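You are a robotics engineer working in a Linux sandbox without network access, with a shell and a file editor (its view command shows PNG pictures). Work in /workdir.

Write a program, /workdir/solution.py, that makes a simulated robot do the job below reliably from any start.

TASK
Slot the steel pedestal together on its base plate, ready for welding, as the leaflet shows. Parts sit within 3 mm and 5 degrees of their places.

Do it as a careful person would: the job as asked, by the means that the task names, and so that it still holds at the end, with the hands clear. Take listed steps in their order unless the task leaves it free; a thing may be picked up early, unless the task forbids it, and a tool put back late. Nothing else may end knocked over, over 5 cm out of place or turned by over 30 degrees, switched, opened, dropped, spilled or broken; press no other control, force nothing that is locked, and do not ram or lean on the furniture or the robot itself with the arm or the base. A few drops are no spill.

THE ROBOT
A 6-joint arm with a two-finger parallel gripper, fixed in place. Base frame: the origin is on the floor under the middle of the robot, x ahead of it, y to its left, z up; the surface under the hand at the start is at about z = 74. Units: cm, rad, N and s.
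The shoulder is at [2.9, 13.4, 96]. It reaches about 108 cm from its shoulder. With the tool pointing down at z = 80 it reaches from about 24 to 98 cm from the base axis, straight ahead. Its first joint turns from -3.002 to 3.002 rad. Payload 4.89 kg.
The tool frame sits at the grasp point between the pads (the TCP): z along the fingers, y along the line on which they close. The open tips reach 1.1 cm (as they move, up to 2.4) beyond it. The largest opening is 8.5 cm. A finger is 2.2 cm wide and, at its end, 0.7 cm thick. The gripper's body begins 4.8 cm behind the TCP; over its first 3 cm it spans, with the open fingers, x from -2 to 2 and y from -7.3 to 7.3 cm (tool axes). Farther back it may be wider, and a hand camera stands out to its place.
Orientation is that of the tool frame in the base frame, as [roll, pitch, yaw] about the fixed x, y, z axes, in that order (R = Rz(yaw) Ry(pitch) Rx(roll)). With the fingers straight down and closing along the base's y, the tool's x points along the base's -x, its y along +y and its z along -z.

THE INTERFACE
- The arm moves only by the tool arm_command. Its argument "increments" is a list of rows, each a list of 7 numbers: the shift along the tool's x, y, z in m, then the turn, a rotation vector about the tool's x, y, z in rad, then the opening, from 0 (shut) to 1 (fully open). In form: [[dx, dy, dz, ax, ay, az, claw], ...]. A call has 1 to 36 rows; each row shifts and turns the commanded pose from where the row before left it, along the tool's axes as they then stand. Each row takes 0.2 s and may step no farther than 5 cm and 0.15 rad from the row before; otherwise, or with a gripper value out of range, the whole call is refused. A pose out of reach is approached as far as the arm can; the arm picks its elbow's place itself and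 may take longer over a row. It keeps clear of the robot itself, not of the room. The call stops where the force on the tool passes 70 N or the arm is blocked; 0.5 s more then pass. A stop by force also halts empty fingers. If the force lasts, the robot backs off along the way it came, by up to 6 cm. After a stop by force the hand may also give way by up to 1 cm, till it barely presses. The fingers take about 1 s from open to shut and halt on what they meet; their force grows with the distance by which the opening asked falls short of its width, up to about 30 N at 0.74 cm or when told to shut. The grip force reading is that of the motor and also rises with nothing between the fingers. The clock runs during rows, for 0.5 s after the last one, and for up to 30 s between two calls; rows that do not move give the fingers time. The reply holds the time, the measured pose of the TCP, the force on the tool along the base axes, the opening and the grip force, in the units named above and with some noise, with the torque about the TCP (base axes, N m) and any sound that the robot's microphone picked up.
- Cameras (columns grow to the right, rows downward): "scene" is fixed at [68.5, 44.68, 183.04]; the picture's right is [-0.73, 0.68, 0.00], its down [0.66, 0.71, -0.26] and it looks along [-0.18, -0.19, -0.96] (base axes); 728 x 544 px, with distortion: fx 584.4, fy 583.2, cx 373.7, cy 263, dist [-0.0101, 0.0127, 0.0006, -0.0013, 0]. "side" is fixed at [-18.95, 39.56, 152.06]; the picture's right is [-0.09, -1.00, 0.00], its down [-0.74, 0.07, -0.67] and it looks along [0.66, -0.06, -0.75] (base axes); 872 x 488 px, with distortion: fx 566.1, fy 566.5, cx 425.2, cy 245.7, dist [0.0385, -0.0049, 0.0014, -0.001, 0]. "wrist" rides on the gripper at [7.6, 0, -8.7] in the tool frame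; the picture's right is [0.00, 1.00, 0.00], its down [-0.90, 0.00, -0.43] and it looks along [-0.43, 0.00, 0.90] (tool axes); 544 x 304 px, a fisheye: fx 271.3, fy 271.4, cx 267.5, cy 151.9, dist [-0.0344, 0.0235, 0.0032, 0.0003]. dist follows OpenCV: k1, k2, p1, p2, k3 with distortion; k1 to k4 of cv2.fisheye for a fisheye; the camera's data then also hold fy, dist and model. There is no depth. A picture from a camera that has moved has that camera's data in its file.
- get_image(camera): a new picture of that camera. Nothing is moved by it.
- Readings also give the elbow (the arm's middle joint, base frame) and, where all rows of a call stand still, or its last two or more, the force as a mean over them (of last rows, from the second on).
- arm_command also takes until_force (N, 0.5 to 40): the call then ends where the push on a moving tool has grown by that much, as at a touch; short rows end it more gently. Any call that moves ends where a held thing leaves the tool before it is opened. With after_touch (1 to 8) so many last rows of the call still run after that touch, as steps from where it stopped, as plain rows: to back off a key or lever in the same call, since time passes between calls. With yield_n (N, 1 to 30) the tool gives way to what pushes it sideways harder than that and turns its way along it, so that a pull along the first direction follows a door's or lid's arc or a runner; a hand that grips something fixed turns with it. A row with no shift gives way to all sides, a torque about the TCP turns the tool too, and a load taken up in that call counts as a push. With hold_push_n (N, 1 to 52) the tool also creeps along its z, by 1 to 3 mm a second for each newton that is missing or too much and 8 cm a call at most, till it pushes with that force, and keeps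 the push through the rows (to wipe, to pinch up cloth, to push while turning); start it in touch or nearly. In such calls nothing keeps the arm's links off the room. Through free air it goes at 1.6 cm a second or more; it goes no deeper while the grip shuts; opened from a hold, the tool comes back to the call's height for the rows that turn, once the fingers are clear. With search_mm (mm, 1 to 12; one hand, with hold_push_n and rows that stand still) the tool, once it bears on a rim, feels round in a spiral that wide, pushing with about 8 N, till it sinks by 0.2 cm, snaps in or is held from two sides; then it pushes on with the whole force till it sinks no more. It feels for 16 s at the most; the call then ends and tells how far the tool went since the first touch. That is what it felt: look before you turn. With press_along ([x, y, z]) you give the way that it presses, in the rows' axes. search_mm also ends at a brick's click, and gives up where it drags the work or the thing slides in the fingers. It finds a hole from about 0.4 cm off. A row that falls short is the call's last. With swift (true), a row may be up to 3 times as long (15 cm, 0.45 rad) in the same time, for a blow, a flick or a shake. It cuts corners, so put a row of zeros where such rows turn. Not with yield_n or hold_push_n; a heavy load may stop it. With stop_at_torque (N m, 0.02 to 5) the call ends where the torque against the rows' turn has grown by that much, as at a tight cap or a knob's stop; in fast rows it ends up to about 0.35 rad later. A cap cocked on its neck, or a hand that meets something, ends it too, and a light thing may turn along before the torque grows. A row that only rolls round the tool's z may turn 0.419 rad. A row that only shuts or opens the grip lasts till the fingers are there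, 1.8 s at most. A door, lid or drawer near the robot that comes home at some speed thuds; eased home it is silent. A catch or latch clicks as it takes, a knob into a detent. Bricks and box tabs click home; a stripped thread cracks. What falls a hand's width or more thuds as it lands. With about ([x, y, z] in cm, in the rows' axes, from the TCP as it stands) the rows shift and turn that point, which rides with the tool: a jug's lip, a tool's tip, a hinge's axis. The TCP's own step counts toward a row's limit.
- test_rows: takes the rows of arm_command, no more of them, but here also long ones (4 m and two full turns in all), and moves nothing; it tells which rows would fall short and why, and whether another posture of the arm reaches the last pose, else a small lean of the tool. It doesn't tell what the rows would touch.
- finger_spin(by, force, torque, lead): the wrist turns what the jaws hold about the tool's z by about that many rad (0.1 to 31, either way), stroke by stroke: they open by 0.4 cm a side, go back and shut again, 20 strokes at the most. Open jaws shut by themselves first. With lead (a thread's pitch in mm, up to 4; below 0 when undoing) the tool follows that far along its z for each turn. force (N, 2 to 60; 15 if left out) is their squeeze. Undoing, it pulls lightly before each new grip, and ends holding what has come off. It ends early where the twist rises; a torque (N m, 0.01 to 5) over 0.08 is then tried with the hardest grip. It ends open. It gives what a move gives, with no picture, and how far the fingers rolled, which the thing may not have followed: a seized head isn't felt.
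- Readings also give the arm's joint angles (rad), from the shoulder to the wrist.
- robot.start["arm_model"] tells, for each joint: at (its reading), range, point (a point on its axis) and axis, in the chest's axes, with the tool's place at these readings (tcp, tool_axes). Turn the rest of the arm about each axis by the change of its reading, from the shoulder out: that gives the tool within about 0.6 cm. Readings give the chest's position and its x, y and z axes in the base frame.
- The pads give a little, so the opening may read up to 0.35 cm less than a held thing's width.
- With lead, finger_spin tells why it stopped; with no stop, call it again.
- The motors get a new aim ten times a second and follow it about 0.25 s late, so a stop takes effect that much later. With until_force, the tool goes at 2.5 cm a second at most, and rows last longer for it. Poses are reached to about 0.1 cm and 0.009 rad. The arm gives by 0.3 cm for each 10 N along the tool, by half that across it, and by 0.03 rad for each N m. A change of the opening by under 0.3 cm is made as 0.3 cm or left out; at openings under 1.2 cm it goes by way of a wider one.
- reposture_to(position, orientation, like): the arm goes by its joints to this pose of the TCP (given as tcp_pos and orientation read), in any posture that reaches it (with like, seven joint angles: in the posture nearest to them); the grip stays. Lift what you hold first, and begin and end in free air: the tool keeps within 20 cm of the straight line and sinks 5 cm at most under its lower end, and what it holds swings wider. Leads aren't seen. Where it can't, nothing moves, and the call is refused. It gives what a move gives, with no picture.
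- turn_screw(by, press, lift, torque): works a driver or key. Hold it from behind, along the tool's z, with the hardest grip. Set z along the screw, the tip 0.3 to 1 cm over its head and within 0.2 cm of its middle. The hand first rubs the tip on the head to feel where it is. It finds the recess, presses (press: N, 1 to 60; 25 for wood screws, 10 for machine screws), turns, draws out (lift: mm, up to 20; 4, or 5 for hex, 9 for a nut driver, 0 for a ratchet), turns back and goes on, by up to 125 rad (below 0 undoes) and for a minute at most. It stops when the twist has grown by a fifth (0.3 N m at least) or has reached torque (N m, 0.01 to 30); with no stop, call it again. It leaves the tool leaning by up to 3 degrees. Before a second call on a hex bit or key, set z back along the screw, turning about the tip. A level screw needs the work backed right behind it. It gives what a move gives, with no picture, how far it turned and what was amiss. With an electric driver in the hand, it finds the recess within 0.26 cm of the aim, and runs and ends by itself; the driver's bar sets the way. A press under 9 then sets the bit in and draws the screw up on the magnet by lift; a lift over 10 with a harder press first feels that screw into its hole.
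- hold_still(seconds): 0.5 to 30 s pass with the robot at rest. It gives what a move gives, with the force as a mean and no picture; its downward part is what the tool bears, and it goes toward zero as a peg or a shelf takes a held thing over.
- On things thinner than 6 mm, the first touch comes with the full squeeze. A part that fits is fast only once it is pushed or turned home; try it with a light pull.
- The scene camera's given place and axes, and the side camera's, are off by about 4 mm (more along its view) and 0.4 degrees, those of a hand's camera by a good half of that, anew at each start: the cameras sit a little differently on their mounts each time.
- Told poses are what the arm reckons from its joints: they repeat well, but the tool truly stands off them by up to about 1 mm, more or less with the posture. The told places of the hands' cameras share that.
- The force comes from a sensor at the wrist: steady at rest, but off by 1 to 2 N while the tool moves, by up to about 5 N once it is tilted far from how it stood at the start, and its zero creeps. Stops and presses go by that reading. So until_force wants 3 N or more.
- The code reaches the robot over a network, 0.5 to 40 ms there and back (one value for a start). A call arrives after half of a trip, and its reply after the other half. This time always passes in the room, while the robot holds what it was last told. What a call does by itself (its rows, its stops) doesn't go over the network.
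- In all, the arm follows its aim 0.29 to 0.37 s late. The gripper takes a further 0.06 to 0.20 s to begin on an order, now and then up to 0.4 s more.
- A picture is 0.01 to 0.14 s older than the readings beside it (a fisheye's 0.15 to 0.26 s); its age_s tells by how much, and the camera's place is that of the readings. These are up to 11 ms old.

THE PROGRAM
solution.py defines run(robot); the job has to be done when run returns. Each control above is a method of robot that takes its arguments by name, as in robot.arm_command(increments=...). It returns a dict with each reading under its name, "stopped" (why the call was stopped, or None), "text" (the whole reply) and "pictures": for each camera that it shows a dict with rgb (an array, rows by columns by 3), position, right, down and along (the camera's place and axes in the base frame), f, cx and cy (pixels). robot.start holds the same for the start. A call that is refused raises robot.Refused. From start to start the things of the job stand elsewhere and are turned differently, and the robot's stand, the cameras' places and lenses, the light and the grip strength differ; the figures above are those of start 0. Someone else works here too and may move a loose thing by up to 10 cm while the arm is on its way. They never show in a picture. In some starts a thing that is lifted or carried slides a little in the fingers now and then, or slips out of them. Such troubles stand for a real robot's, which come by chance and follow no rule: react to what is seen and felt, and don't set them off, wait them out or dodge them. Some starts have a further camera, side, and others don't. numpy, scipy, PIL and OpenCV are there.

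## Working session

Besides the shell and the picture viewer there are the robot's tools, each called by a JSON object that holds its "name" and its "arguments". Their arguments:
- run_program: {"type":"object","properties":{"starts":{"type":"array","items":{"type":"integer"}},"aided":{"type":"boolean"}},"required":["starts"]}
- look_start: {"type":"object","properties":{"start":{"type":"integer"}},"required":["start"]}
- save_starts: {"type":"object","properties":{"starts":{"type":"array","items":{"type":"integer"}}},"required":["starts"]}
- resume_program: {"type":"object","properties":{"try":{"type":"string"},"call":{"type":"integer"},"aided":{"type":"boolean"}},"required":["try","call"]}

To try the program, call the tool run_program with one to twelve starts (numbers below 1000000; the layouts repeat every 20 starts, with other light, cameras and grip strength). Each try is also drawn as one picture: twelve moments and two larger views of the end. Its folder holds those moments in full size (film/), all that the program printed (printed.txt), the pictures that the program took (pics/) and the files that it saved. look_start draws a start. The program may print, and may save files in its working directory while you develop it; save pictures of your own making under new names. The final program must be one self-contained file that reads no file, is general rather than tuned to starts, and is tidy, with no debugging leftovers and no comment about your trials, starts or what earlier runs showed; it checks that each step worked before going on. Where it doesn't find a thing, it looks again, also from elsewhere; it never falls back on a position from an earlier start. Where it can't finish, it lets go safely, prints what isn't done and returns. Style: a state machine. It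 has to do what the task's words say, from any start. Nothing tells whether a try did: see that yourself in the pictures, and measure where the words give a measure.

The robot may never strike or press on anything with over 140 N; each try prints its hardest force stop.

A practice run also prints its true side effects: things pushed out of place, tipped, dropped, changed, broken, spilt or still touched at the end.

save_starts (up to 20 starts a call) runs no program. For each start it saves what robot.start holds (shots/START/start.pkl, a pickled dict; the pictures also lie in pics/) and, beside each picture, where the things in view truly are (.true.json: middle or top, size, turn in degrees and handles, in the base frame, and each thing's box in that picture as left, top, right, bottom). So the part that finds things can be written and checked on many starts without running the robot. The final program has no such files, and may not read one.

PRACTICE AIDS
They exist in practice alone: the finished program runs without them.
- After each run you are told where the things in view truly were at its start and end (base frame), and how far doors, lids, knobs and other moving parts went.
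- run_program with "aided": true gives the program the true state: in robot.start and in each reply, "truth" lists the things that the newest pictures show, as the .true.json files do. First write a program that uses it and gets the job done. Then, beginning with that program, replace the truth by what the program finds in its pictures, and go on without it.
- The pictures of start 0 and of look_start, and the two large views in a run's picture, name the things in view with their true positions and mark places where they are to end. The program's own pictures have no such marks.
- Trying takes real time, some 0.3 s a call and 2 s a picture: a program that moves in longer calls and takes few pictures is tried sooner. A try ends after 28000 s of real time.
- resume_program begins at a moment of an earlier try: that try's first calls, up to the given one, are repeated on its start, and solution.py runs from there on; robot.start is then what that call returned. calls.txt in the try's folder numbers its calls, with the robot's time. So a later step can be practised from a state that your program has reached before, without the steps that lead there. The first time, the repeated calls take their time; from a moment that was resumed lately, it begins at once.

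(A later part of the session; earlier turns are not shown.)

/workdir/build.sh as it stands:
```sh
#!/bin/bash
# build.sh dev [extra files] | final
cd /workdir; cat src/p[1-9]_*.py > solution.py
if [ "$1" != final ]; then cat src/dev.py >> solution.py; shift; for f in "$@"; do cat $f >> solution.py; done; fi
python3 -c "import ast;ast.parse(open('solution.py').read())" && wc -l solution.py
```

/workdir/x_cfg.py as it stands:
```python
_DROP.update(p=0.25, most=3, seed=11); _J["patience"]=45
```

{"name": "run_program", "arguments": {"starts": [169,170,171,172,173,174,175,176,177,178,179,180]}}

```text
start 169: the program ran to its end; ended at 775 s after 445 calls; force stops 0; side effects: none; picture: runs/052_start169/film.png
truly, at the start (base frame, cm): long web middle [41.7, 71.4, 77.7], turned -45.0 degrees; long web middle [38.2, 67.9, 77.7], turned -45.0 degrees; cross rib middle [78.8, 34.3, 76.9], turned -45.0 degrees; cross rib middle [75.3, 30.8, 76.9], turned -45.0 degrees; cross rib middle [71.8, 27.2, 76.9], turned -45.0 degrees; end plate middle [29.7, 66.5, 77.4], turned -45.0 degrees; end plate middle [36.8, 59.4, 77.4], turned -45.0 degrees; slotted top plate middle [69.7, 18.0, 76.6], turned -45.0 degrees; wide bush middle [80.8, 41.4, 75.2], turned -162.0 degrees; wide bush middle [91.3, 43.9, 75.2], turned -61.0 degrees; lifting lug middle [25.8, 61.2, 76.8], turned -45.0 degrees; lifting lug middle [31.5, 55.5, 76.8], turned -45.0 degrees; corner boss middle [88.0, 11.5, 75.2], turned -46.0 degrees; corner boss middle [65.4, 34.9, 75.2], turned 75.0 degrees; corner boss middle [46.0, 40.8, 75.2], turned -162.0 degrees; corner boss middle [65.6, 11.3, 75.2], turned -23.0 degrees
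truly, at the end (base frame, cm): long web middle [55.2, 45.2, 77.3], turned -45.0 degrees; long web middle [58.0, 48.0, 77.3], turned -45.0 degrees; cross rib middle [52.7, 50.5, 77.5], turned 45.0 degrees; cross rib middle [56.6, 46.6, 77.5], turned 45.0 degrees; cross rib middle [60.5, 42.7, 77.5], turned 45.0 degrees; end plate middle [62.1, 41.2, 77.0], turned -135.0 degrees; end plate middle [51.1, 52.1, 77.0], turned -135.0 degrees; slotted top plate middle [56.6, 46.6, 80.2], turned -45.0 degrees; wide bush middle [58.5, 44.7, 80.8], turned -152.0 degrees; wide bush middle [54.7, 48.6, 80.8], turned -46.0 degrees; lifting lug middle [61.5, 41.7, 81.9], turned -135.0 degrees; lifting lug middle [51.6, 51.6, 81.9], turned -135.0 degrees; corner boss middle [67.5, 43.0, 75.3], turned -23.0 degrees; corner boss middle [53.0, 57.6, 75.3], turned 133.0 degrees; corner boss middle [45.6, 50.2, 75.3], turned -155.0 degrees; corner boss middle [60.1, 35.7, 75.3], turned 24.0 degrees

start 170: the program ran to its end; ended at 785 s after 445 calls; force stops 0; side effects: none; picture: runs/052_start170/film.png
truly, at the start (base frame, cm): long web middle [20.5, 71.4, 77.7], turned -45.0 degrees; long web middle [17.0, 67.9, 77.7], turned -45.0 degrees; cross rib middle [57.6, 34.3, 76.9], turned -45.0 degrees; cross rib middle [54.1, 30.8, 76.9], turned -45.0 degrees; cross rib middle [50.6, 27.2, 76.9], turned -45.0 degrees; end plate middle [8.5, 66.5, 77.4], turned -45.0 degrees; end plate middle [15.6, 59.4, 77.4], turned -45.0 degrees; slotted top plate middle [48.4, 18.0, 76.6], turned -45.0 degrees; wide bush middle [57.4, 39.8, 75.2], turned 112.0 degrees; wide bush middle [63.4, 34.3, 75.2], turned -30.0 degrees; lifting lug middle [4.6, 61.2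, 76.8], turned -45.0 degrees; lifting lug middle [10.3, 55.5, 76.8], turned -45.0 degrees; corner boss middle [73.8, 42.0, 75.2], turned 26.0 degrees; corner boss middle [70.4, 28.8, 75.2], turned 170.0 degrees; corner boss middle [60.4, 7.9, 75.2], turned -5.0 degrees; corner boss middle [45.1, 11.4, 75.2], turned 92.0 degrees
truly, at the end (base frame, cm): long web middle [33.9, 45.3, 77.3], turned -45.0 degrees; long web middle [36.8, 48.1, 77.3], turned -45.0 degrees; cross rib middle [31.5, 50.6, 77.5], turned 45.0 degrees; cross rib middle [35.4, 46.7, 77.5], turned 45.0 degrees; cross rib middle [39.3, 42.8, 77.5], turned 45.0 degrees; end plate middle [40.9, 41.2, 77.0], turned -135.0 degrees; end plate middle [29.9, 52.2, 77.0], turned -135.0 degrees; slotted top plate middle [35.4, 46.7, 80.2], turned -45.0 degrees; wide bush middle [37.3, 44.8, 80.8], turned 122.0 degrees; wide bush middle [33.5, 48.6, 80.8], turned -12.0 degrees; lifting lug middle [40.3, 41.7, 81.9], turned -135.0 degrees; lifting lug middle [30.4, 51.6, 81.9], turned -135.0 degrees; corner boss middle [46.3, 43.0, 75.3], turned 48.0 degrees; corner boss middle [31.7, 57.6, 75.3], turned -153.0 degrees; corner boss middle [39.0, 35.7, 75.3], turned 45.0 degrees; corner boss middle [24.4, 50.2, 75.3], turned 112.0 degrees

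start 171: the program ran to its end; ended at 811 s after 478 calls; force stops 0; side effects: none; picture: runs/052_start171/film.png
truly, at the start (base frame, cm): long web middle [34.6, 64.3, 77.7], turned -45.0 degrees; long web middle [31.1, 60.8, 77.7], turned -45.0 degrees; cross rib middle [71.8, 27.2, 76.9], turned -45.0 degrees; cross rib middle [68.2, 23.7, 76.9], turned -45.0 degrees; cross rib middle [64.7, 20.2, 76.9], turned -45.0 degrees; end plate middle [22.6, 59.4, 77.4], turned -45.0 degrees; end plate middle [29.7, 52.3, 77.4], turned -45.0 degrees; slotted top plate middle [62.6, 11.0, 76.6], turned -45.0 degrees; wide bush middle [51.1, 22.2, 75.2], turned -156.0 degrees; wide bush middle [58.9, 3.3, 75.2], turned -115.0 degrees; lifting lug middle [18.7, 54.1, 76.8], turned -45.0 degrees; lifting lug middle [24.4, 48.4, 76.8], turned -45.0 degrees; corner boss middle [83.9, 8.0, 75.2], turned -53.0 degrees; corner boss middle [91.3, 16.5, 75.2], turned 132.0 degrees; corner boss middle [44.5, 28.6, 75.2], turned -124.0 degrees; corner boss middle [63.7, 31.5, 75.2], turned 110.0 degrees
truly, at the end (base frame, cm): long web middle [48.1, 38.2, 77.3], turned -45.0 degrees; long web middle [50.9, 41.0, 77.3], turned -45.0 degrees; cross rib middle [45.6, 43.5, 77.5], turned 45.0 degrees; cross rib middle [49.6, 39.6, 77.5], turned 45.0 degrees; cross rib middle [53.4, 35.7, 77.5], turned 45.0 degrees; end plate middle [55.0, 34.1, 77.0], turned -135.0 degrees; end plate middle [44.0, 45.1, 77.0], turned -135.0 degrees; slotted top plate middle [49.5, 39.6, 80.2], turned -45.0 degrees; wide bush middle [47.6, 41.6, 80.8], turned -136.0 degrees; wide bush middle [51.5, 37.7, 80.8], turned -75.0 degrees; lifting lug middle [54.5, 34.6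, 81.9], turned -135.0 degrees; lifting lug middle [44.6, 44.6, 81.9], turned -135.0 degrees; corner boss middle [53.1, 28.6, 75.3], turned -3.0 degrees; corner boss middle [60.5, 36.0, 75.3], turned 140.0 degrees; corner boss middle [38.5, 43.2, 75.3], turned -105.0 degrees; corner boss middle [45.9, 50.5, 75.3], turned -160.0 degrees

start 172: the program ran to its end; ended at 756 s after 450 calls; force stops 0; side effects: none; picture: runs/052_start172/film.png
truly, at the start (base frame, cm): long web middle [27.6, 64.4, 77.7], turned -45.0 degrees; long web middle [24.0, 60.8, 77.7], turned -45.0 degrees; cross rib middle [64.7, 27.2, 76.9], turned -45.0 degrees; cross rib middle [61.2, 23.7, 76.9], turned -45.0 degrees; cross rib middle [57.6, 20.2, 76.9], turned -45.0 degrees; end plate middle [15.5, 59.4, 77.4], turned -45.0 degrees; end plate middle [22.6, 52.3, 77.4], turned -45.0 degrees; slotted top plate middle [55.5, 11.0, 76.6], turned -45.0 degrees; wide bush middle [46.3, 9.8, 75.2], turned 89.0 degrees; wide bush middle [38.7, 26.7, 75.2], turned -48.0 degrees; lifting lug middle [11.7, 54.1, 76.8], turned -45.0 degrees; lifting lug middle [17.3, 48.4, 76.8], turned -45.0 degrees; corner boss middle [72.4, 30.6, 75.2], turned 7.0 degrees; corner boss middle [78.4, 26.6, 75.2], turned 49.0 degrees; corner boss middle [56.6, 41.6, 75.2], turned 156.0 degrees; corner boss middle [54.1, 1.6, 75.2], turned 30.0 degrees
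truly, at the end (base frame, cm): long web middle [41.0, 38.2, 77.3], turned -45.0 degrees; long web middle [43.8, 41.0, 77.3], turned -45.0 degrees; cross rib middle [38.5, 43.5, 77.5], turned 45.0 degrees; cross rib middle [42.4, 39.6, 77.5], turned 45.0 degrees; cross rib middle [46.4, 35.7, 77.5], turned 45.0 degrees; end plate middle [47.9, 34.1, 77.0], turned -135.0 degrees; end plate middle [36.9, 45.1, 77.0], turned -135.0 degrees; slotted top plate middle [42.5, 39.6, 80.2], turned -45.0 degrees; wide bush middle [40.5, 41.6, 80.8], turned 129.0 degrees; wide bush middle [44.4, 37.7, 80.8], turned -39.0 degrees; lifting lug middle [47.4, 34.6, 81.9], turned -135.0 degrees; lifting lug middle [37.5, 44.5, 81.9], turned -135.0 degrees; corner boss middle [31.5, 43.2, 75.3], turned 38.0 degrees; corner boss middle [38.8, 50.6, 75.3], turned 82.0 degrees; corner boss middle [53.4, 36.0, 75.3], turned 156.0 degrees; corner boss middle [46.1, 28.6, 75.3], turned 80.0 degrees

start 173: the program ran to its end; ended at 743 s after 433 calls; force stops 0; side effects: none; picture: runs/052_start173/film.png
truly, at the start (base frame, cm): long web middle [31.1, 60.8, 77.7], turned -45.0 degrees; long web middle [27.6, 57.3, 77.7], turned -45.0 degrees; cross rib middle [68.2, 23.7, 76.9], turned -45.0 degrees; cross rib middle [64.7, 20.2, 76.9], turned -45.0 degrees; cross rib middle [61.2, 16.6, 76.9], turned -45.0 degrees; end plate middle [19.1, 55.9, 77.4], turned -45.0 degrees; end plate middle [26.2, 48.8, 77.4], turned -45.0 degrees; slotted top plate middle [59.0, 7.4, 76.6], turned -45.0 degrees; wide bush middle [76.5, 3.4, 75.2], turned -115.0 degrees; wide bush middle [63.6, -5.8, 75.2], turned 50.0 degrees; lifting lug middle [15.2, 50.6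, 76.8], turned -45.0 degrees; lifting lug middle [20.9, 44.9, 76.8], turned -45.0 degrees; corner boss middle [58.6, 37.8, 75.2], turned 174.0 degrees; corner boss middle [82.7, 33.3, 75.2], turned -7.0 degrees; corner boss middle [70.9, 29.8, 75.2], turned 45.0 degrees; corner boss middle [89.1, 17.1, 75.2], turned -11.0 degrees
truly, at the end (base frame, cm): long web middle [44.6, 34.7, 77.3], turned -45.0 degrees; long web middle [47.4, 37.5, 77.3], turned -45.0 degrees; cross rib middle [42.1, 40.0, 77.5], turned 45.0 degrees; cross rib middle [46.0, 36.0, 77.5], turned 45.0 degrees; cross rib middle [49.9, 32.2, 77.5], turned 45.0 degrees; end plate middle [51.5, 30.6, 77.0], turned -135.0 degrees; end plate middle [40.5, 41.6, 77.0], turned -135.0 degrees; slotted top plate middle [46.0, 36.1, 80.2], turned -45.0 degrees; wide bush middle [44.1, 38.0, 80.8], turned -75.0 degrees; wide bush middle [47.9, 34.1, 80.8], turned 89.0 degrees; lifting lug middle [50.9, 31.1, 81.9], turned -135.0 degrees; lifting lug middle [41.0, 41.0, 81.9], turned -135.0 degrees; corner boss middle [57.0, 32.5, 75.3], turned 165.0 degrees; corner boss middle [42.4, 47.0, 75.3], turned 19.0 degrees; corner boss middle [49.5, 25.1, 75.3], turned 72.0 degrees; corner boss middle [35.0, 39.7, 75.3], turned 26.0 degrees

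start 174: the program ran to its end; ended at 745 s after 428 calls; force stops 0; side effects: none; picture: runs/052_start174/film.png
truly, at the start (base frame, cm): long web middle [31.1, 75.0, 77.7], turned -45.0 degrees; long web middle [27.6, 71.4, 77.7], turned -45.0 degrees; cross rib middle [68.2, 37.8, 76.9], turned -45.0 degrees; cross rib middle [64.7, 34.3, 76.9], turned -45.0 degrees; cross rib middle [61.2, 30.8, 76.9], turned -45.0 degrees; end plate middle [19.1, 70.0, 77.4], turned -45.0 degrees; end plate middle [26.2, 62.9, 77.4], turned -45.0 degrees; slotted top plate middle [59.0, 21.6, 76.6], turned -45.0 degrees; wide bush middle [69.2, 8.6, 75.2], turned -105.0 degrees; wide bush middle [58.1, 39.9, 75.2], turned -17.0 degrees; lifting lug middle [15.2, 64.7, 76.8], turned -45.0 degrees; lifting lug middle [20.8, 59.0, 76.8], turned -45.0 degrees; corner boss middle [71.5, 14.3, 75.2], turned 1.0 degrees; corner boss middle [63.7, 52.6, 75.2], turned 108.0 degrees; corner boss middle [84.3, 40.7, 75.2], turned -59.0 degrees; corner boss middle [88.7, 22.7, 75.2], turned 88.0 degrees
truly, at the end (base frame, cm): long web middle [44.5, 48.8, 77.3], turned -45.0 degrees; long web middle [47.4, 51.7, 77.3], turned -45.0 degrees; cross rib middle [42.1, 54.1, 77.5], turned 45.0 degrees; cross rib middle [45.9, 50.3, 77.5], turned 45.0 degrees; cross rib middle [49.9, 46.4, 77.5], turned 45.0 degrees; end plate middle [51.5, 44.7, 77.0], turned -135.0 degrees; end plate middle [40.5, 55.7, 77.0], turned -135.0 degrees; slotted top plate middle [45.9, 50.2, 80.2], turned -45.0 degrees; wide bush middle [47.9, 48.3, 80.8], turned -66.0 degrees; wide bush middle [44.0, 52.2, 80.8], turned 2.0 degrees; lifting lug middle [50.9, 45.3, 81.9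], turned -135.0 degrees; lifting lug middle [41.0, 55.2, 81.9], turned -135.0 degrees; corner boss middle [35.0, 53.8, 75.3], turned 52.0 degrees; corner boss middle [42.4, 61.2, 75.3], turned 129.0 degrees; corner boss middle [57.0, 46.6, 75.3], turned -39.0 degrees; corner boss middle [49.6, 39.3, 75.3], turned 130.0 degrees

start 175: the program ran to its end; ended at 916 s after 509 calls; force stops 0; side effects: none; picture: runs/052_start175/film.png
truly, at the start (base frame, cm): long web middle [20.5, 71.4, 77.7], turned -45.0 degrees; long web middle [17.0, 67.9, 77.7], turned -45.0 degrees; cross rib middle [57.6, 34.3, 76.9], turned -45.0 degrees; cross rib middle [54.1, 30.8, 76.9], turned -45.0 degrees; cross rib middle [50.6, 27.2, 76.9], turned -45.0 degrees; end plate middle [8.5, 66.5, 77.4], turned -45.0 degrees; end plate middle [15.6, 59.4, 77.4], turned -45.0 degrees; slotted top plate middle [48.4, 18.0, 76.6], turned -45.0 degrees; wide bush middle [53.5, 53.8, 75.2], turned -19.0 degrees; wide bush middle [79.5, 30.0, 75.2], turned 18.0 degrees; lifting lug middle [4.6, 61.2, 76.8], turned -45.0 degrees; lifting lug middle [10.3, 55.5, 76.8], turned -45.0 degrees; corner boss middle [49.0, 6.7, 75.2], turned -113.0 degrees; corner boss middle [69.3, 14.2, 75.2], turned 1.0 degrees; corner boss middle [35.5, 31.0, 75.2], turned -64.0 degrees; corner boss middle [74.4, 31.0, 75.2], turned -144.0 degrees
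truly, at the end (base frame, cm): long web middle [33.9, 45.3, 77.3], turned -45.0 degrees; long web middle [36.7, 48.1, 77.3], turned -45.0 degrees; cross rib middle [31.4, 50.5, 77.5], turned 45.0 degrees; cross rib middle [35.3, 46.7, 77.5], turned 45.0 degrees; cross rib middle [39.2, 42.8, 77.5], turned 45.0 degrees; end plate middle [40.8, 41.2, 77.0], turned -135.0 degrees; end plate middle [29.9, 52.1, 77.0], turned -135.0 degrees; slotted top plate middle [35.4, 46.7, 80.2], turned -45.0 degrees; wide bush middle [37.3, 44.8, 80.8], turned -18.0 degrees; wide bush middle [33.4, 48.6, 80.8], turned 56.0 degrees; lifting lug middle [40.3, 41.7, 81.9], turned -135.0 degrees; lifting lug middle [30.4, 51.6, 81.9], turned -135.0 degrees; corner boss middle [46.3, 43.0, 75.3], turned -75.0 degrees; corner boss middle [31.7, 57.6, 75.3], turned 54.0 degrees; corner boss middle [24.4, 50.2, 75.3], turned -46.0 degrees; corner boss middle [39.0, 35.7, 75.3], turned -117.0 degrees
trouble: stopped in row 10: the held thing left the tool; the commanded pose is now the measured one
trouble: stopped in row 6: the held thing left the tool; the commanded pose is now the measured one
trouble: stopped in row 11: the held thing left the tool; the commanded pose is now the measured one

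start 176: the program ran to its end; ended at 842 s after 468 calls; force stops 0; side effects: none; picture: runs/052_start176/film.png
truly, at the start (base frame, cm): long web middle [24.0, 75.0, 77.7], turned -45.0 degrees; long web middle [20.5, 71.4, 77.7], turned -45.0 degrees; cross rib middle [61.2, 37.8, 76.9], turned -45.0 degrees; cross rib middle [57.6, 34.3, 76.9], turned -45.0 degrees; cross rib middle [54.1, 30.8, 76.9], turned -45.0 degrees; end plate middle [12.0, 70.0, 77.4], turned -45.0 degrees; end plate middle [19.1, 62.9, 77.4], turned -45.0 degrees; slotted top plate middle [52.0, 21.6, 76.6], turned -45.0 degrees; wide bush middle [48.7, 14.3, 75.2], turned -60.0 degrees; wide bush middle [79.8, 42.1, 75.2], turned 115.0 degrees; lifting lug middle [8.1, 64.7, 76.8], turned -45.0 degrees; lifting lug middle [13.8, 59.0, 76.8], turned -45.0 degrees; corner boss middle [73.2, 16.4, 75.2], turned 136.0 degrees; corner boss middle [74.2, 34.3, 75.2], turned -65.0 degrees; corner boss middle [55.7, 48.6, 75.2], turned 152.0 degrees; corner boss middle [70.6, 19.9, 75.2], turned 24.0 degrees
truly, at the end (base frame, cm): long web middle [37.5, 48.8, 77.3], turned -45.0 degrees; long web middle [40.3, 51.6, 77.3], turned -45.0 degrees; cross rib middle [35.0, 54.1, 77.5], turned 45.0 degrees; cross rib middle [38.9, 50.2, 77.5], turned 45.0 degrees; cross rib middle [42.8, 46.3, 77.5], turned 45.0 degrees; end plate middle [44.4, 44.7, 77.0], turned -135.0 degrees; end plate middle [33.4, 55.7, 77.0], turned -135.0 degrees; slotted top plate middle [38.9, 50.2, 80.2], turned -45.0 degrees; wide bush middle [37.0, 52.2, 80.8], turned -19.0 degrees; wide bush middle [40.9, 48.3, 80.8], turned 136.0 degrees; lifting lug middle [43.8, 45.2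, 81.9], turned -135.0 degrees; lifting lug middle [33.9, 55.2, 81.9], turned -135.0 degrees; corner boss middle [28.0, 53.8, 75.3], turned -179.0 degrees; corner boss middle [35.3, 61.2, 75.3], turned -27.0 degrees; corner boss middle [49.9, 46.6, 75.3], turned 151.0 degrees; corner boss middle [42.5, 39.3, 75.3], turned 95.0 degrees
trouble: stopped in row 7: the held thing left the tool; the commanded pose is now the measured one

start 177: the program ran to its end; ended at 769 s after 447 calls; force stops 0; side effects: none; picture: runs/052_start177/film.png
truly, at the start (base frame, cm): long web middle [20.5, 64.4, 77.7], turned -45.0 degrees; long web middle [17.0, 60.8, 77.7], turned -45.0 degrees; cross rib middle [57.6, 27.2, 76.9], turned -45.0 degrees; cross rib middle [54.1, 23.7, 76.9], turned -45.0 degrees; cross rib middle [50.6, 20.2, 76.9], turned -45.0 degrees; end plate middle [8.5, 59.4, 77.4], turned -45.0 degrees; end plate middle [15.5, 52.3, 77.4], turned -45.0 degrees; slotted top plate middle [48.4, 11.0, 76.6], turned -45.0 degrees; wide bush middle [62.8, -0.4, 75.2], turned -19.0 degrees; wide bush middle [76.1, 16.4, 75.2], turned -52.0 degrees; lifting lug middle [4.6, 54.1, 76.8], turned -45.0 degrees; lifting lug middle [10.2, 48.4, 76.8], turned -45.0 degrees; corner boss middle [30.5, 26.5, 75.2], turned 13.0 degrees; corner boss middle [67.5, 7.4, 75.2], turned -12.0 degrees; corner boss middle [66.2, 28.8, 75.2], turned 62.0 degrees; corner boss middle [35.6, 21.1, 75.2], turned 36.0 degrees
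truly, at the end (base frame, cm): long web middle [33.9, 38.2, 77.3], turned -45.0 degrees; long web middle [36.8, 41.0, 77.3], turned -45.0 degrees; cross rib middle [39.2, 35.7, 77.5], turned 45.0 degrees; cross rib middle [35.4, 39.6, 77.5], turned 45.0 degrees; cross rib middle [31.5, 43.5, 77.5], turned 45.0 degrees; end plate middle [40.8, 34.1, 77.0], turned -135.0 degrees; end plate middle [29.8, 45.1, 77.0], turned -135.0 degrees; slotted top plate middle [35.4, 39.6, 80.2], turned -45.0 degrees; wide bush middle [37.3, 37.7, 80.8], turned 31.0 degrees; wide bush middle [33.5, 41.6, 80.8], turned -14.0 degrees; lifting lug middle [40.3, 34.6, 81.9], turned -135.0 degrees; lifting lug middle [30.4, 44.5, 81.9], turned -135.0 degrees; corner boss middle [46.3, 36.0, 75.3], turned 10.0 degrees; corner boss middle [31.8, 50.6, 75.3], turned 48.0 degrees; corner boss middle [24.3, 43.2, 75.3], turned 92.0 degrees; corner boss middle [38.9, 28.7, 75.3], turned 66.0 degrees

start 178: the program ran to its end; ended at 758 s after 427 calls; force stops 0; side effects: none; picture: runs/052_start178/film.png
truly, at the start (base frame, cm): long web middle [41.7, 71.4, 77.7], turned -45.0 degrees; long web middle [38.2, 67.9, 77.7], turned -45.0 degrees; cross rib middle [78.8, 34.3, 76.9], turned -45.0 degrees; cross rib middle [75.3, 30.8, 76.9], turned -45.0 degrees; cross rib middle [71.8, 27.2, 76.9], turned -45.0 degrees; end plate middle [29.7, 66.5, 77.4], turned -45.0 degrees; end plate middle [36.8, 59.4, 77.4], turned -45.0 degrees; slotted top plate middle [69.7, 18.0, 76.6], turned -45.0 degrees; wide bush middle [90.2, 13.3, 75.2], turned -174.0 degrees; wide bush middle [54.4, 22.4, 75.2], turned 136.0 degrees; lifting lug middle [25.8, 61.2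, 76.8], turned -45.0 degrees; lifting lug middle [31.5, 55.5, 76.8], turned -45.0 degrees; corner boss middle [95.9, 32.4, 75.2], turned -142.0 degrees; corner boss middle [65.2, 11.2, 75.2], turned 17.0 degrees; corner boss middle [81.7, 3.0, 75.2], turned 85.0 degrees; corner boss middle [61.0, 29.5, 75.2], turned -53.0 degrees
truly, at the end (base frame, cm): long web middle [55.2, 45.3, 77.3], turned -45.0 degrees; long web middle [58.0, 48.1, 77.3], turned -45.0 degrees; cross rib middle [52.7, 50.6, 77.5], turned 45.0 degrees; cross rib middle [56.6, 46.7, 77.5], turned 45.0 degrees; cross rib middle [60.5, 42.8, 77.5], turned 45.0 degrees; end plate middle [62.1, 41.2, 77.0], turned -135.0 degrees; end plate middle [51.0, 52.2, 77.0], turned -135.0 degrees; slotted top plate middle [56.6, 46.7, 80.2], turned -45.0 degrees; wide bush middle [58.6, 44.7, 80.8], turned -145.0 degrees; wide bush middle [54.6, 48.6, 80.8], turned 155.0 degrees; lifting lug middle [61.5, 41.7, 81.9], turned -135.0 degrees; lifting lug middle [51.6, 51.6, 81.9], turned -135.0 degrees; corner boss middle [60.2, 35.7, 75.3], turned -132.0 degrees; corner boss middle [45.6, 50.3, 75.3], turned 59.0 degrees; corner boss middle [67.6, 43.1, 75.3], turned 115.0 degrees; corner boss middle [53.0, 57.7, 75.3], turned 27.0 degrees

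start 179: the program ran to its end; ended at 807 s after 448 calls; force stops 0; side effects: none; picture: runs/052_start179/film.png
truly, at the start (base frame, cm): long web middle [27.6, 64.4, 77.7], turned -45.0 degrees; long web middle [24.0, 60.8, 77.7], turned -45.0 degrees; cross rib middle [64.7, 27.2, 76.9], turned -45.0 degrees; cross rib middle [61.2, 23.7, 76.9], turned -45.0 degrees; cross rib middle [57.6, 20.2, 76.9], turned -45.0 degrees; end plate middle [15.5, 59.4, 77.4], turned -45.0 degrees; end plate middle [22.6, 52.3, 77.4], turned -45.0 degrees; slotted top plate middle [55.5, 11.0, 76.6], turned -45.0 degrees; wide bush middle [51.4, 44.9, 75.2], turned 41.0 degrees; wide bush middle [77.2, 35.1, 75.2], turned -169.0 degrees; lifting lug middle [11.7, 54.1, 76.8], turned -45.0 degrees; lifting lug middle [17.3, 48.4, 76.8], turned -45.0 degrees; corner boss middle [49.7, 5.3, 75.2], turned 100.0 degrees; corner boss middle [81.3, 10.8, 75.2], turned -133.0 degrees; corner boss middle [58.2, 39.0, 75.2], turned 166.0 degrees; corner boss middle [79.6, 6.0, 75.2], turned 156.0 degrees
truly, at the end (base frame, cm): long web middle [41.0, 38.2, 77.3], turned -45.0 degrees; long web middle [43.8, 41.0, 77.3], turned -45.0 degrees; cross rib middle [38.5, 43.5, 77.5], turned 45.0 degrees; cross rib middle [42.4, 39.6, 77.5], turned 45.0 degrees; cross rib middle [46.3, 35.7, 77.5], turned 45.0 degrees; end plate middle [47.9, 34.1, 77.0], turned -135.0 degrees; end plate middle [37.0, 45.1, 77.0], turned -135.0 degrees; slotted top plate middle [42.4, 39.7, 80.2], turned -45.0 degrees; wide bush middle [44.4, 37.7, 80.8], turned 40.0 degrees; wide bush middle [40.5, 41.6, 80.8], turned -149.0 degrees; lifting lug middle [47.4, 34.7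, 81.9], turned -135.0 degrees; lifting lug middle [37.5, 44.6, 81.9], turned -135.0 degrees; corner boss middle [31.5, 43.2, 75.3], turned 151.0 degrees; corner boss middle [46.0, 28.7, 75.3], turned -91.0 degrees; corner boss middle [53.4, 36.0, 75.3], turned 166.0 degrees; corner boss middle [38.8, 50.6, 75.3], turned -154.0 degrees

start 180: the program ran to its end; ended at 775 s after 457 calls; force stops 0; side effects: none; picture: runs/052_start180/film.png
truly, at the start (base frame, cm): long web middle [31.1, 60.8, 77.7], turned -45.0 degrees; long web middle [27.6, 57.3, 77.7], turned -45.0 degrees; cross rib middle [68.2, 23.7, 76.9], turned -45.0 degrees; cross rib middle [64.7, 20.2, 76.9], turned -45.0 degrees; cross rib middle [61.2, 16.6, 76.9], turned -45.0 degrees; end plate middle [19.1, 55.9, 77.4], turned -45.0 degrees; end plate middle [26.2, 48.8, 77.4], turned -45.0 degrees; slotted top plate middle [59.0, 7.4, 76.6], turned -45.0 degrees; wide bush middle [40.1, 27.2, 75.2], turned -39.0 degrees; wide bush middle [86.4, 7.1, 75.2], turned -88.0 degrees; lifting lug middle [15.2, 50.6, 76.8], turned -45.0 degrees; lifting lug middle [20.9, 44.9, 76.8], turned -45.0 degrees; corner boss middle [71.1, 5.9, 75.7], turned 56.0 degrees; corner boss middle [80.8, 6.1, 75.2], turned -143.0 degrees; corner boss middle [85.6, 30.2, 75.2], turned 44.0 degrees; corner boss middle [50.5, 5.0, 75.2], turned -39.0 degrees
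truly, at the end (base frame, cm): long web middle [44.6, 34.7, 77.3], turned -45.0 degrees; long web middle [47.4, 37.5, 77.3], turned -45.0 degrees; cross rib middle [42.1, 40.0, 77.5], turned 45.0 degrees; cross rib middle [46.0, 36.1, 77.5], turned 45.0 degrees; cross rib middle [49.9, 32.2, 77.5], turned 45.0 degrees; end plate middle [51.5, 30.6, 77.0], turned -135.0 degrees; end plate middle [40.5, 41.5, 77.0], turned -135.0 degrees; slotted top plate middle [46.0, 36.1, 80.2], turned -45.0 degrees; wide bush middle [47.9, 34.2, 80.8], turned -39.0 degrees; wide bush middle [44.1, 38.0, 80.8], turned -48.0 degrees; lifting lug middle [50.9, 31.1, 81.9], turned -135.0 degrees; lifting lug middle [41.0, 41.0, 81.9], turned -135.0 degrees; corner boss middle [42.3, 47.1, 75.3], turned 107.0 degrees; corner boss middle [35.0, 39.7, 75.3], turned -103.0 degrees; corner boss middle [57.0, 32.4, 75.3], turned 52.0 degrees; corner boss middle [49.6, 25.1, 75.3], turned 21.0 degrees
```

View /workdir/runs/052_start175/film.png

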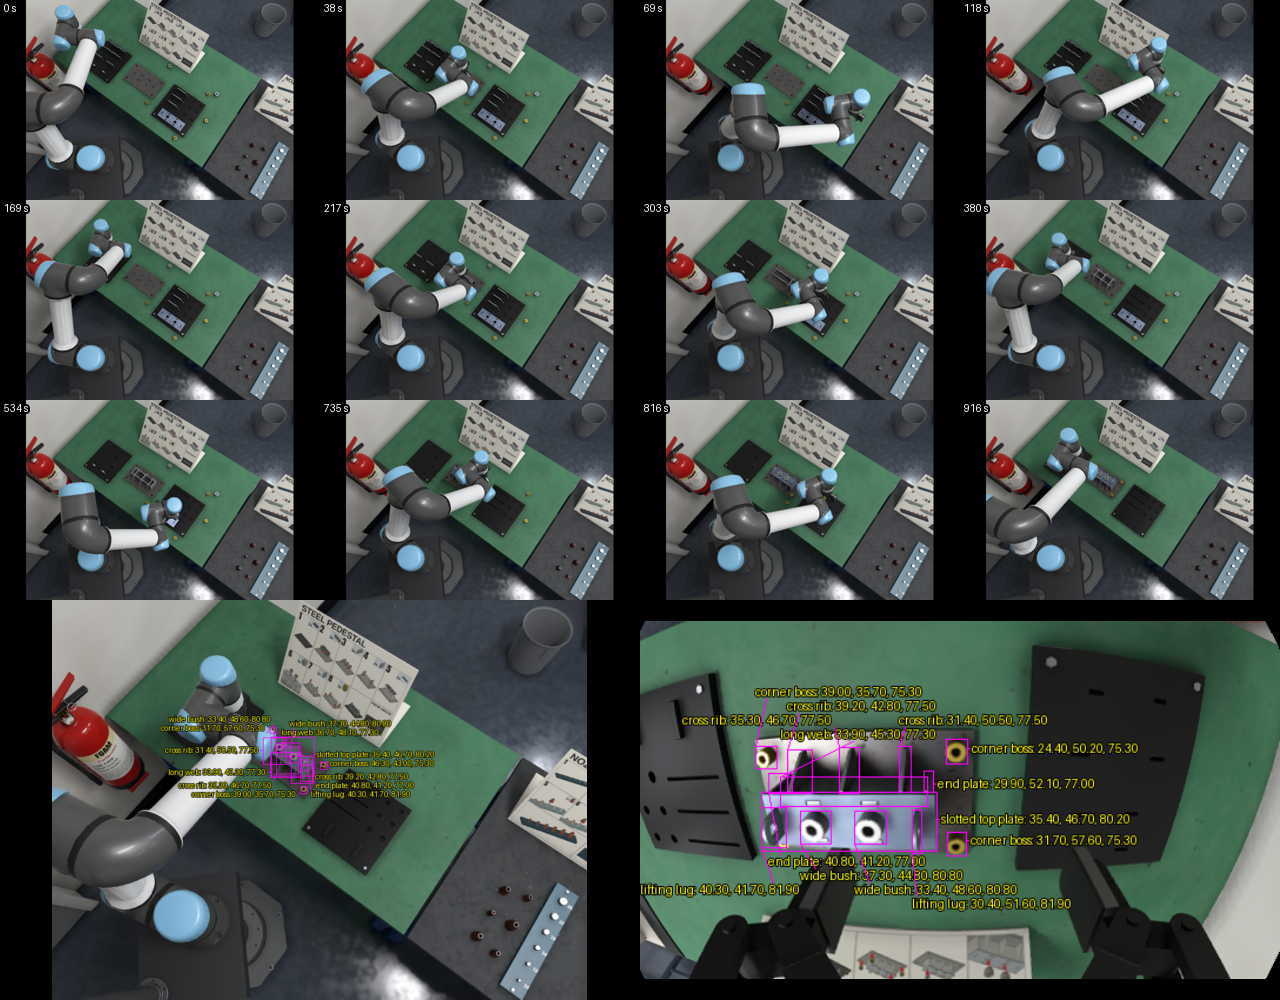

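```bash
cd /workdir; ls runs/052_start175 runs/052_start175/film; for r in runs/052_start*; do echo $r $(wc -l < $r/printed.txt); done
```

```text
runs/052_start175:
calls.txt
film
film.png
pics
printed.txt
solution.py

runs/052_start175/film:
00_0s.png
01_38s.png
02_69s.png
03_118s.png
04_169s.png
05_217s.png
06_303s.png
07_380s.png
08_534s.png
09_735s.png
10_816s.png
11_916s.png
runs/052_start169 0
runs/052_start170 0
runs/052_start171 0
runs/052_start172 0
runs/052_start173 0
runs/052_start174 0
runs/052_start175 3
runs/052_start176 1
runs/052_start177 0
runs/052_start178 0
runs/052_start179 0
runs/052_start180 0
```

```bash
cd /workdir && echo '_DROP.update(p=0.25, most=3, seed=12); _J["patience"]=45' > x_cfg.py && ./build.sh dev x_drop.py x_cfg.py
```

```text
1844 solution.py
```

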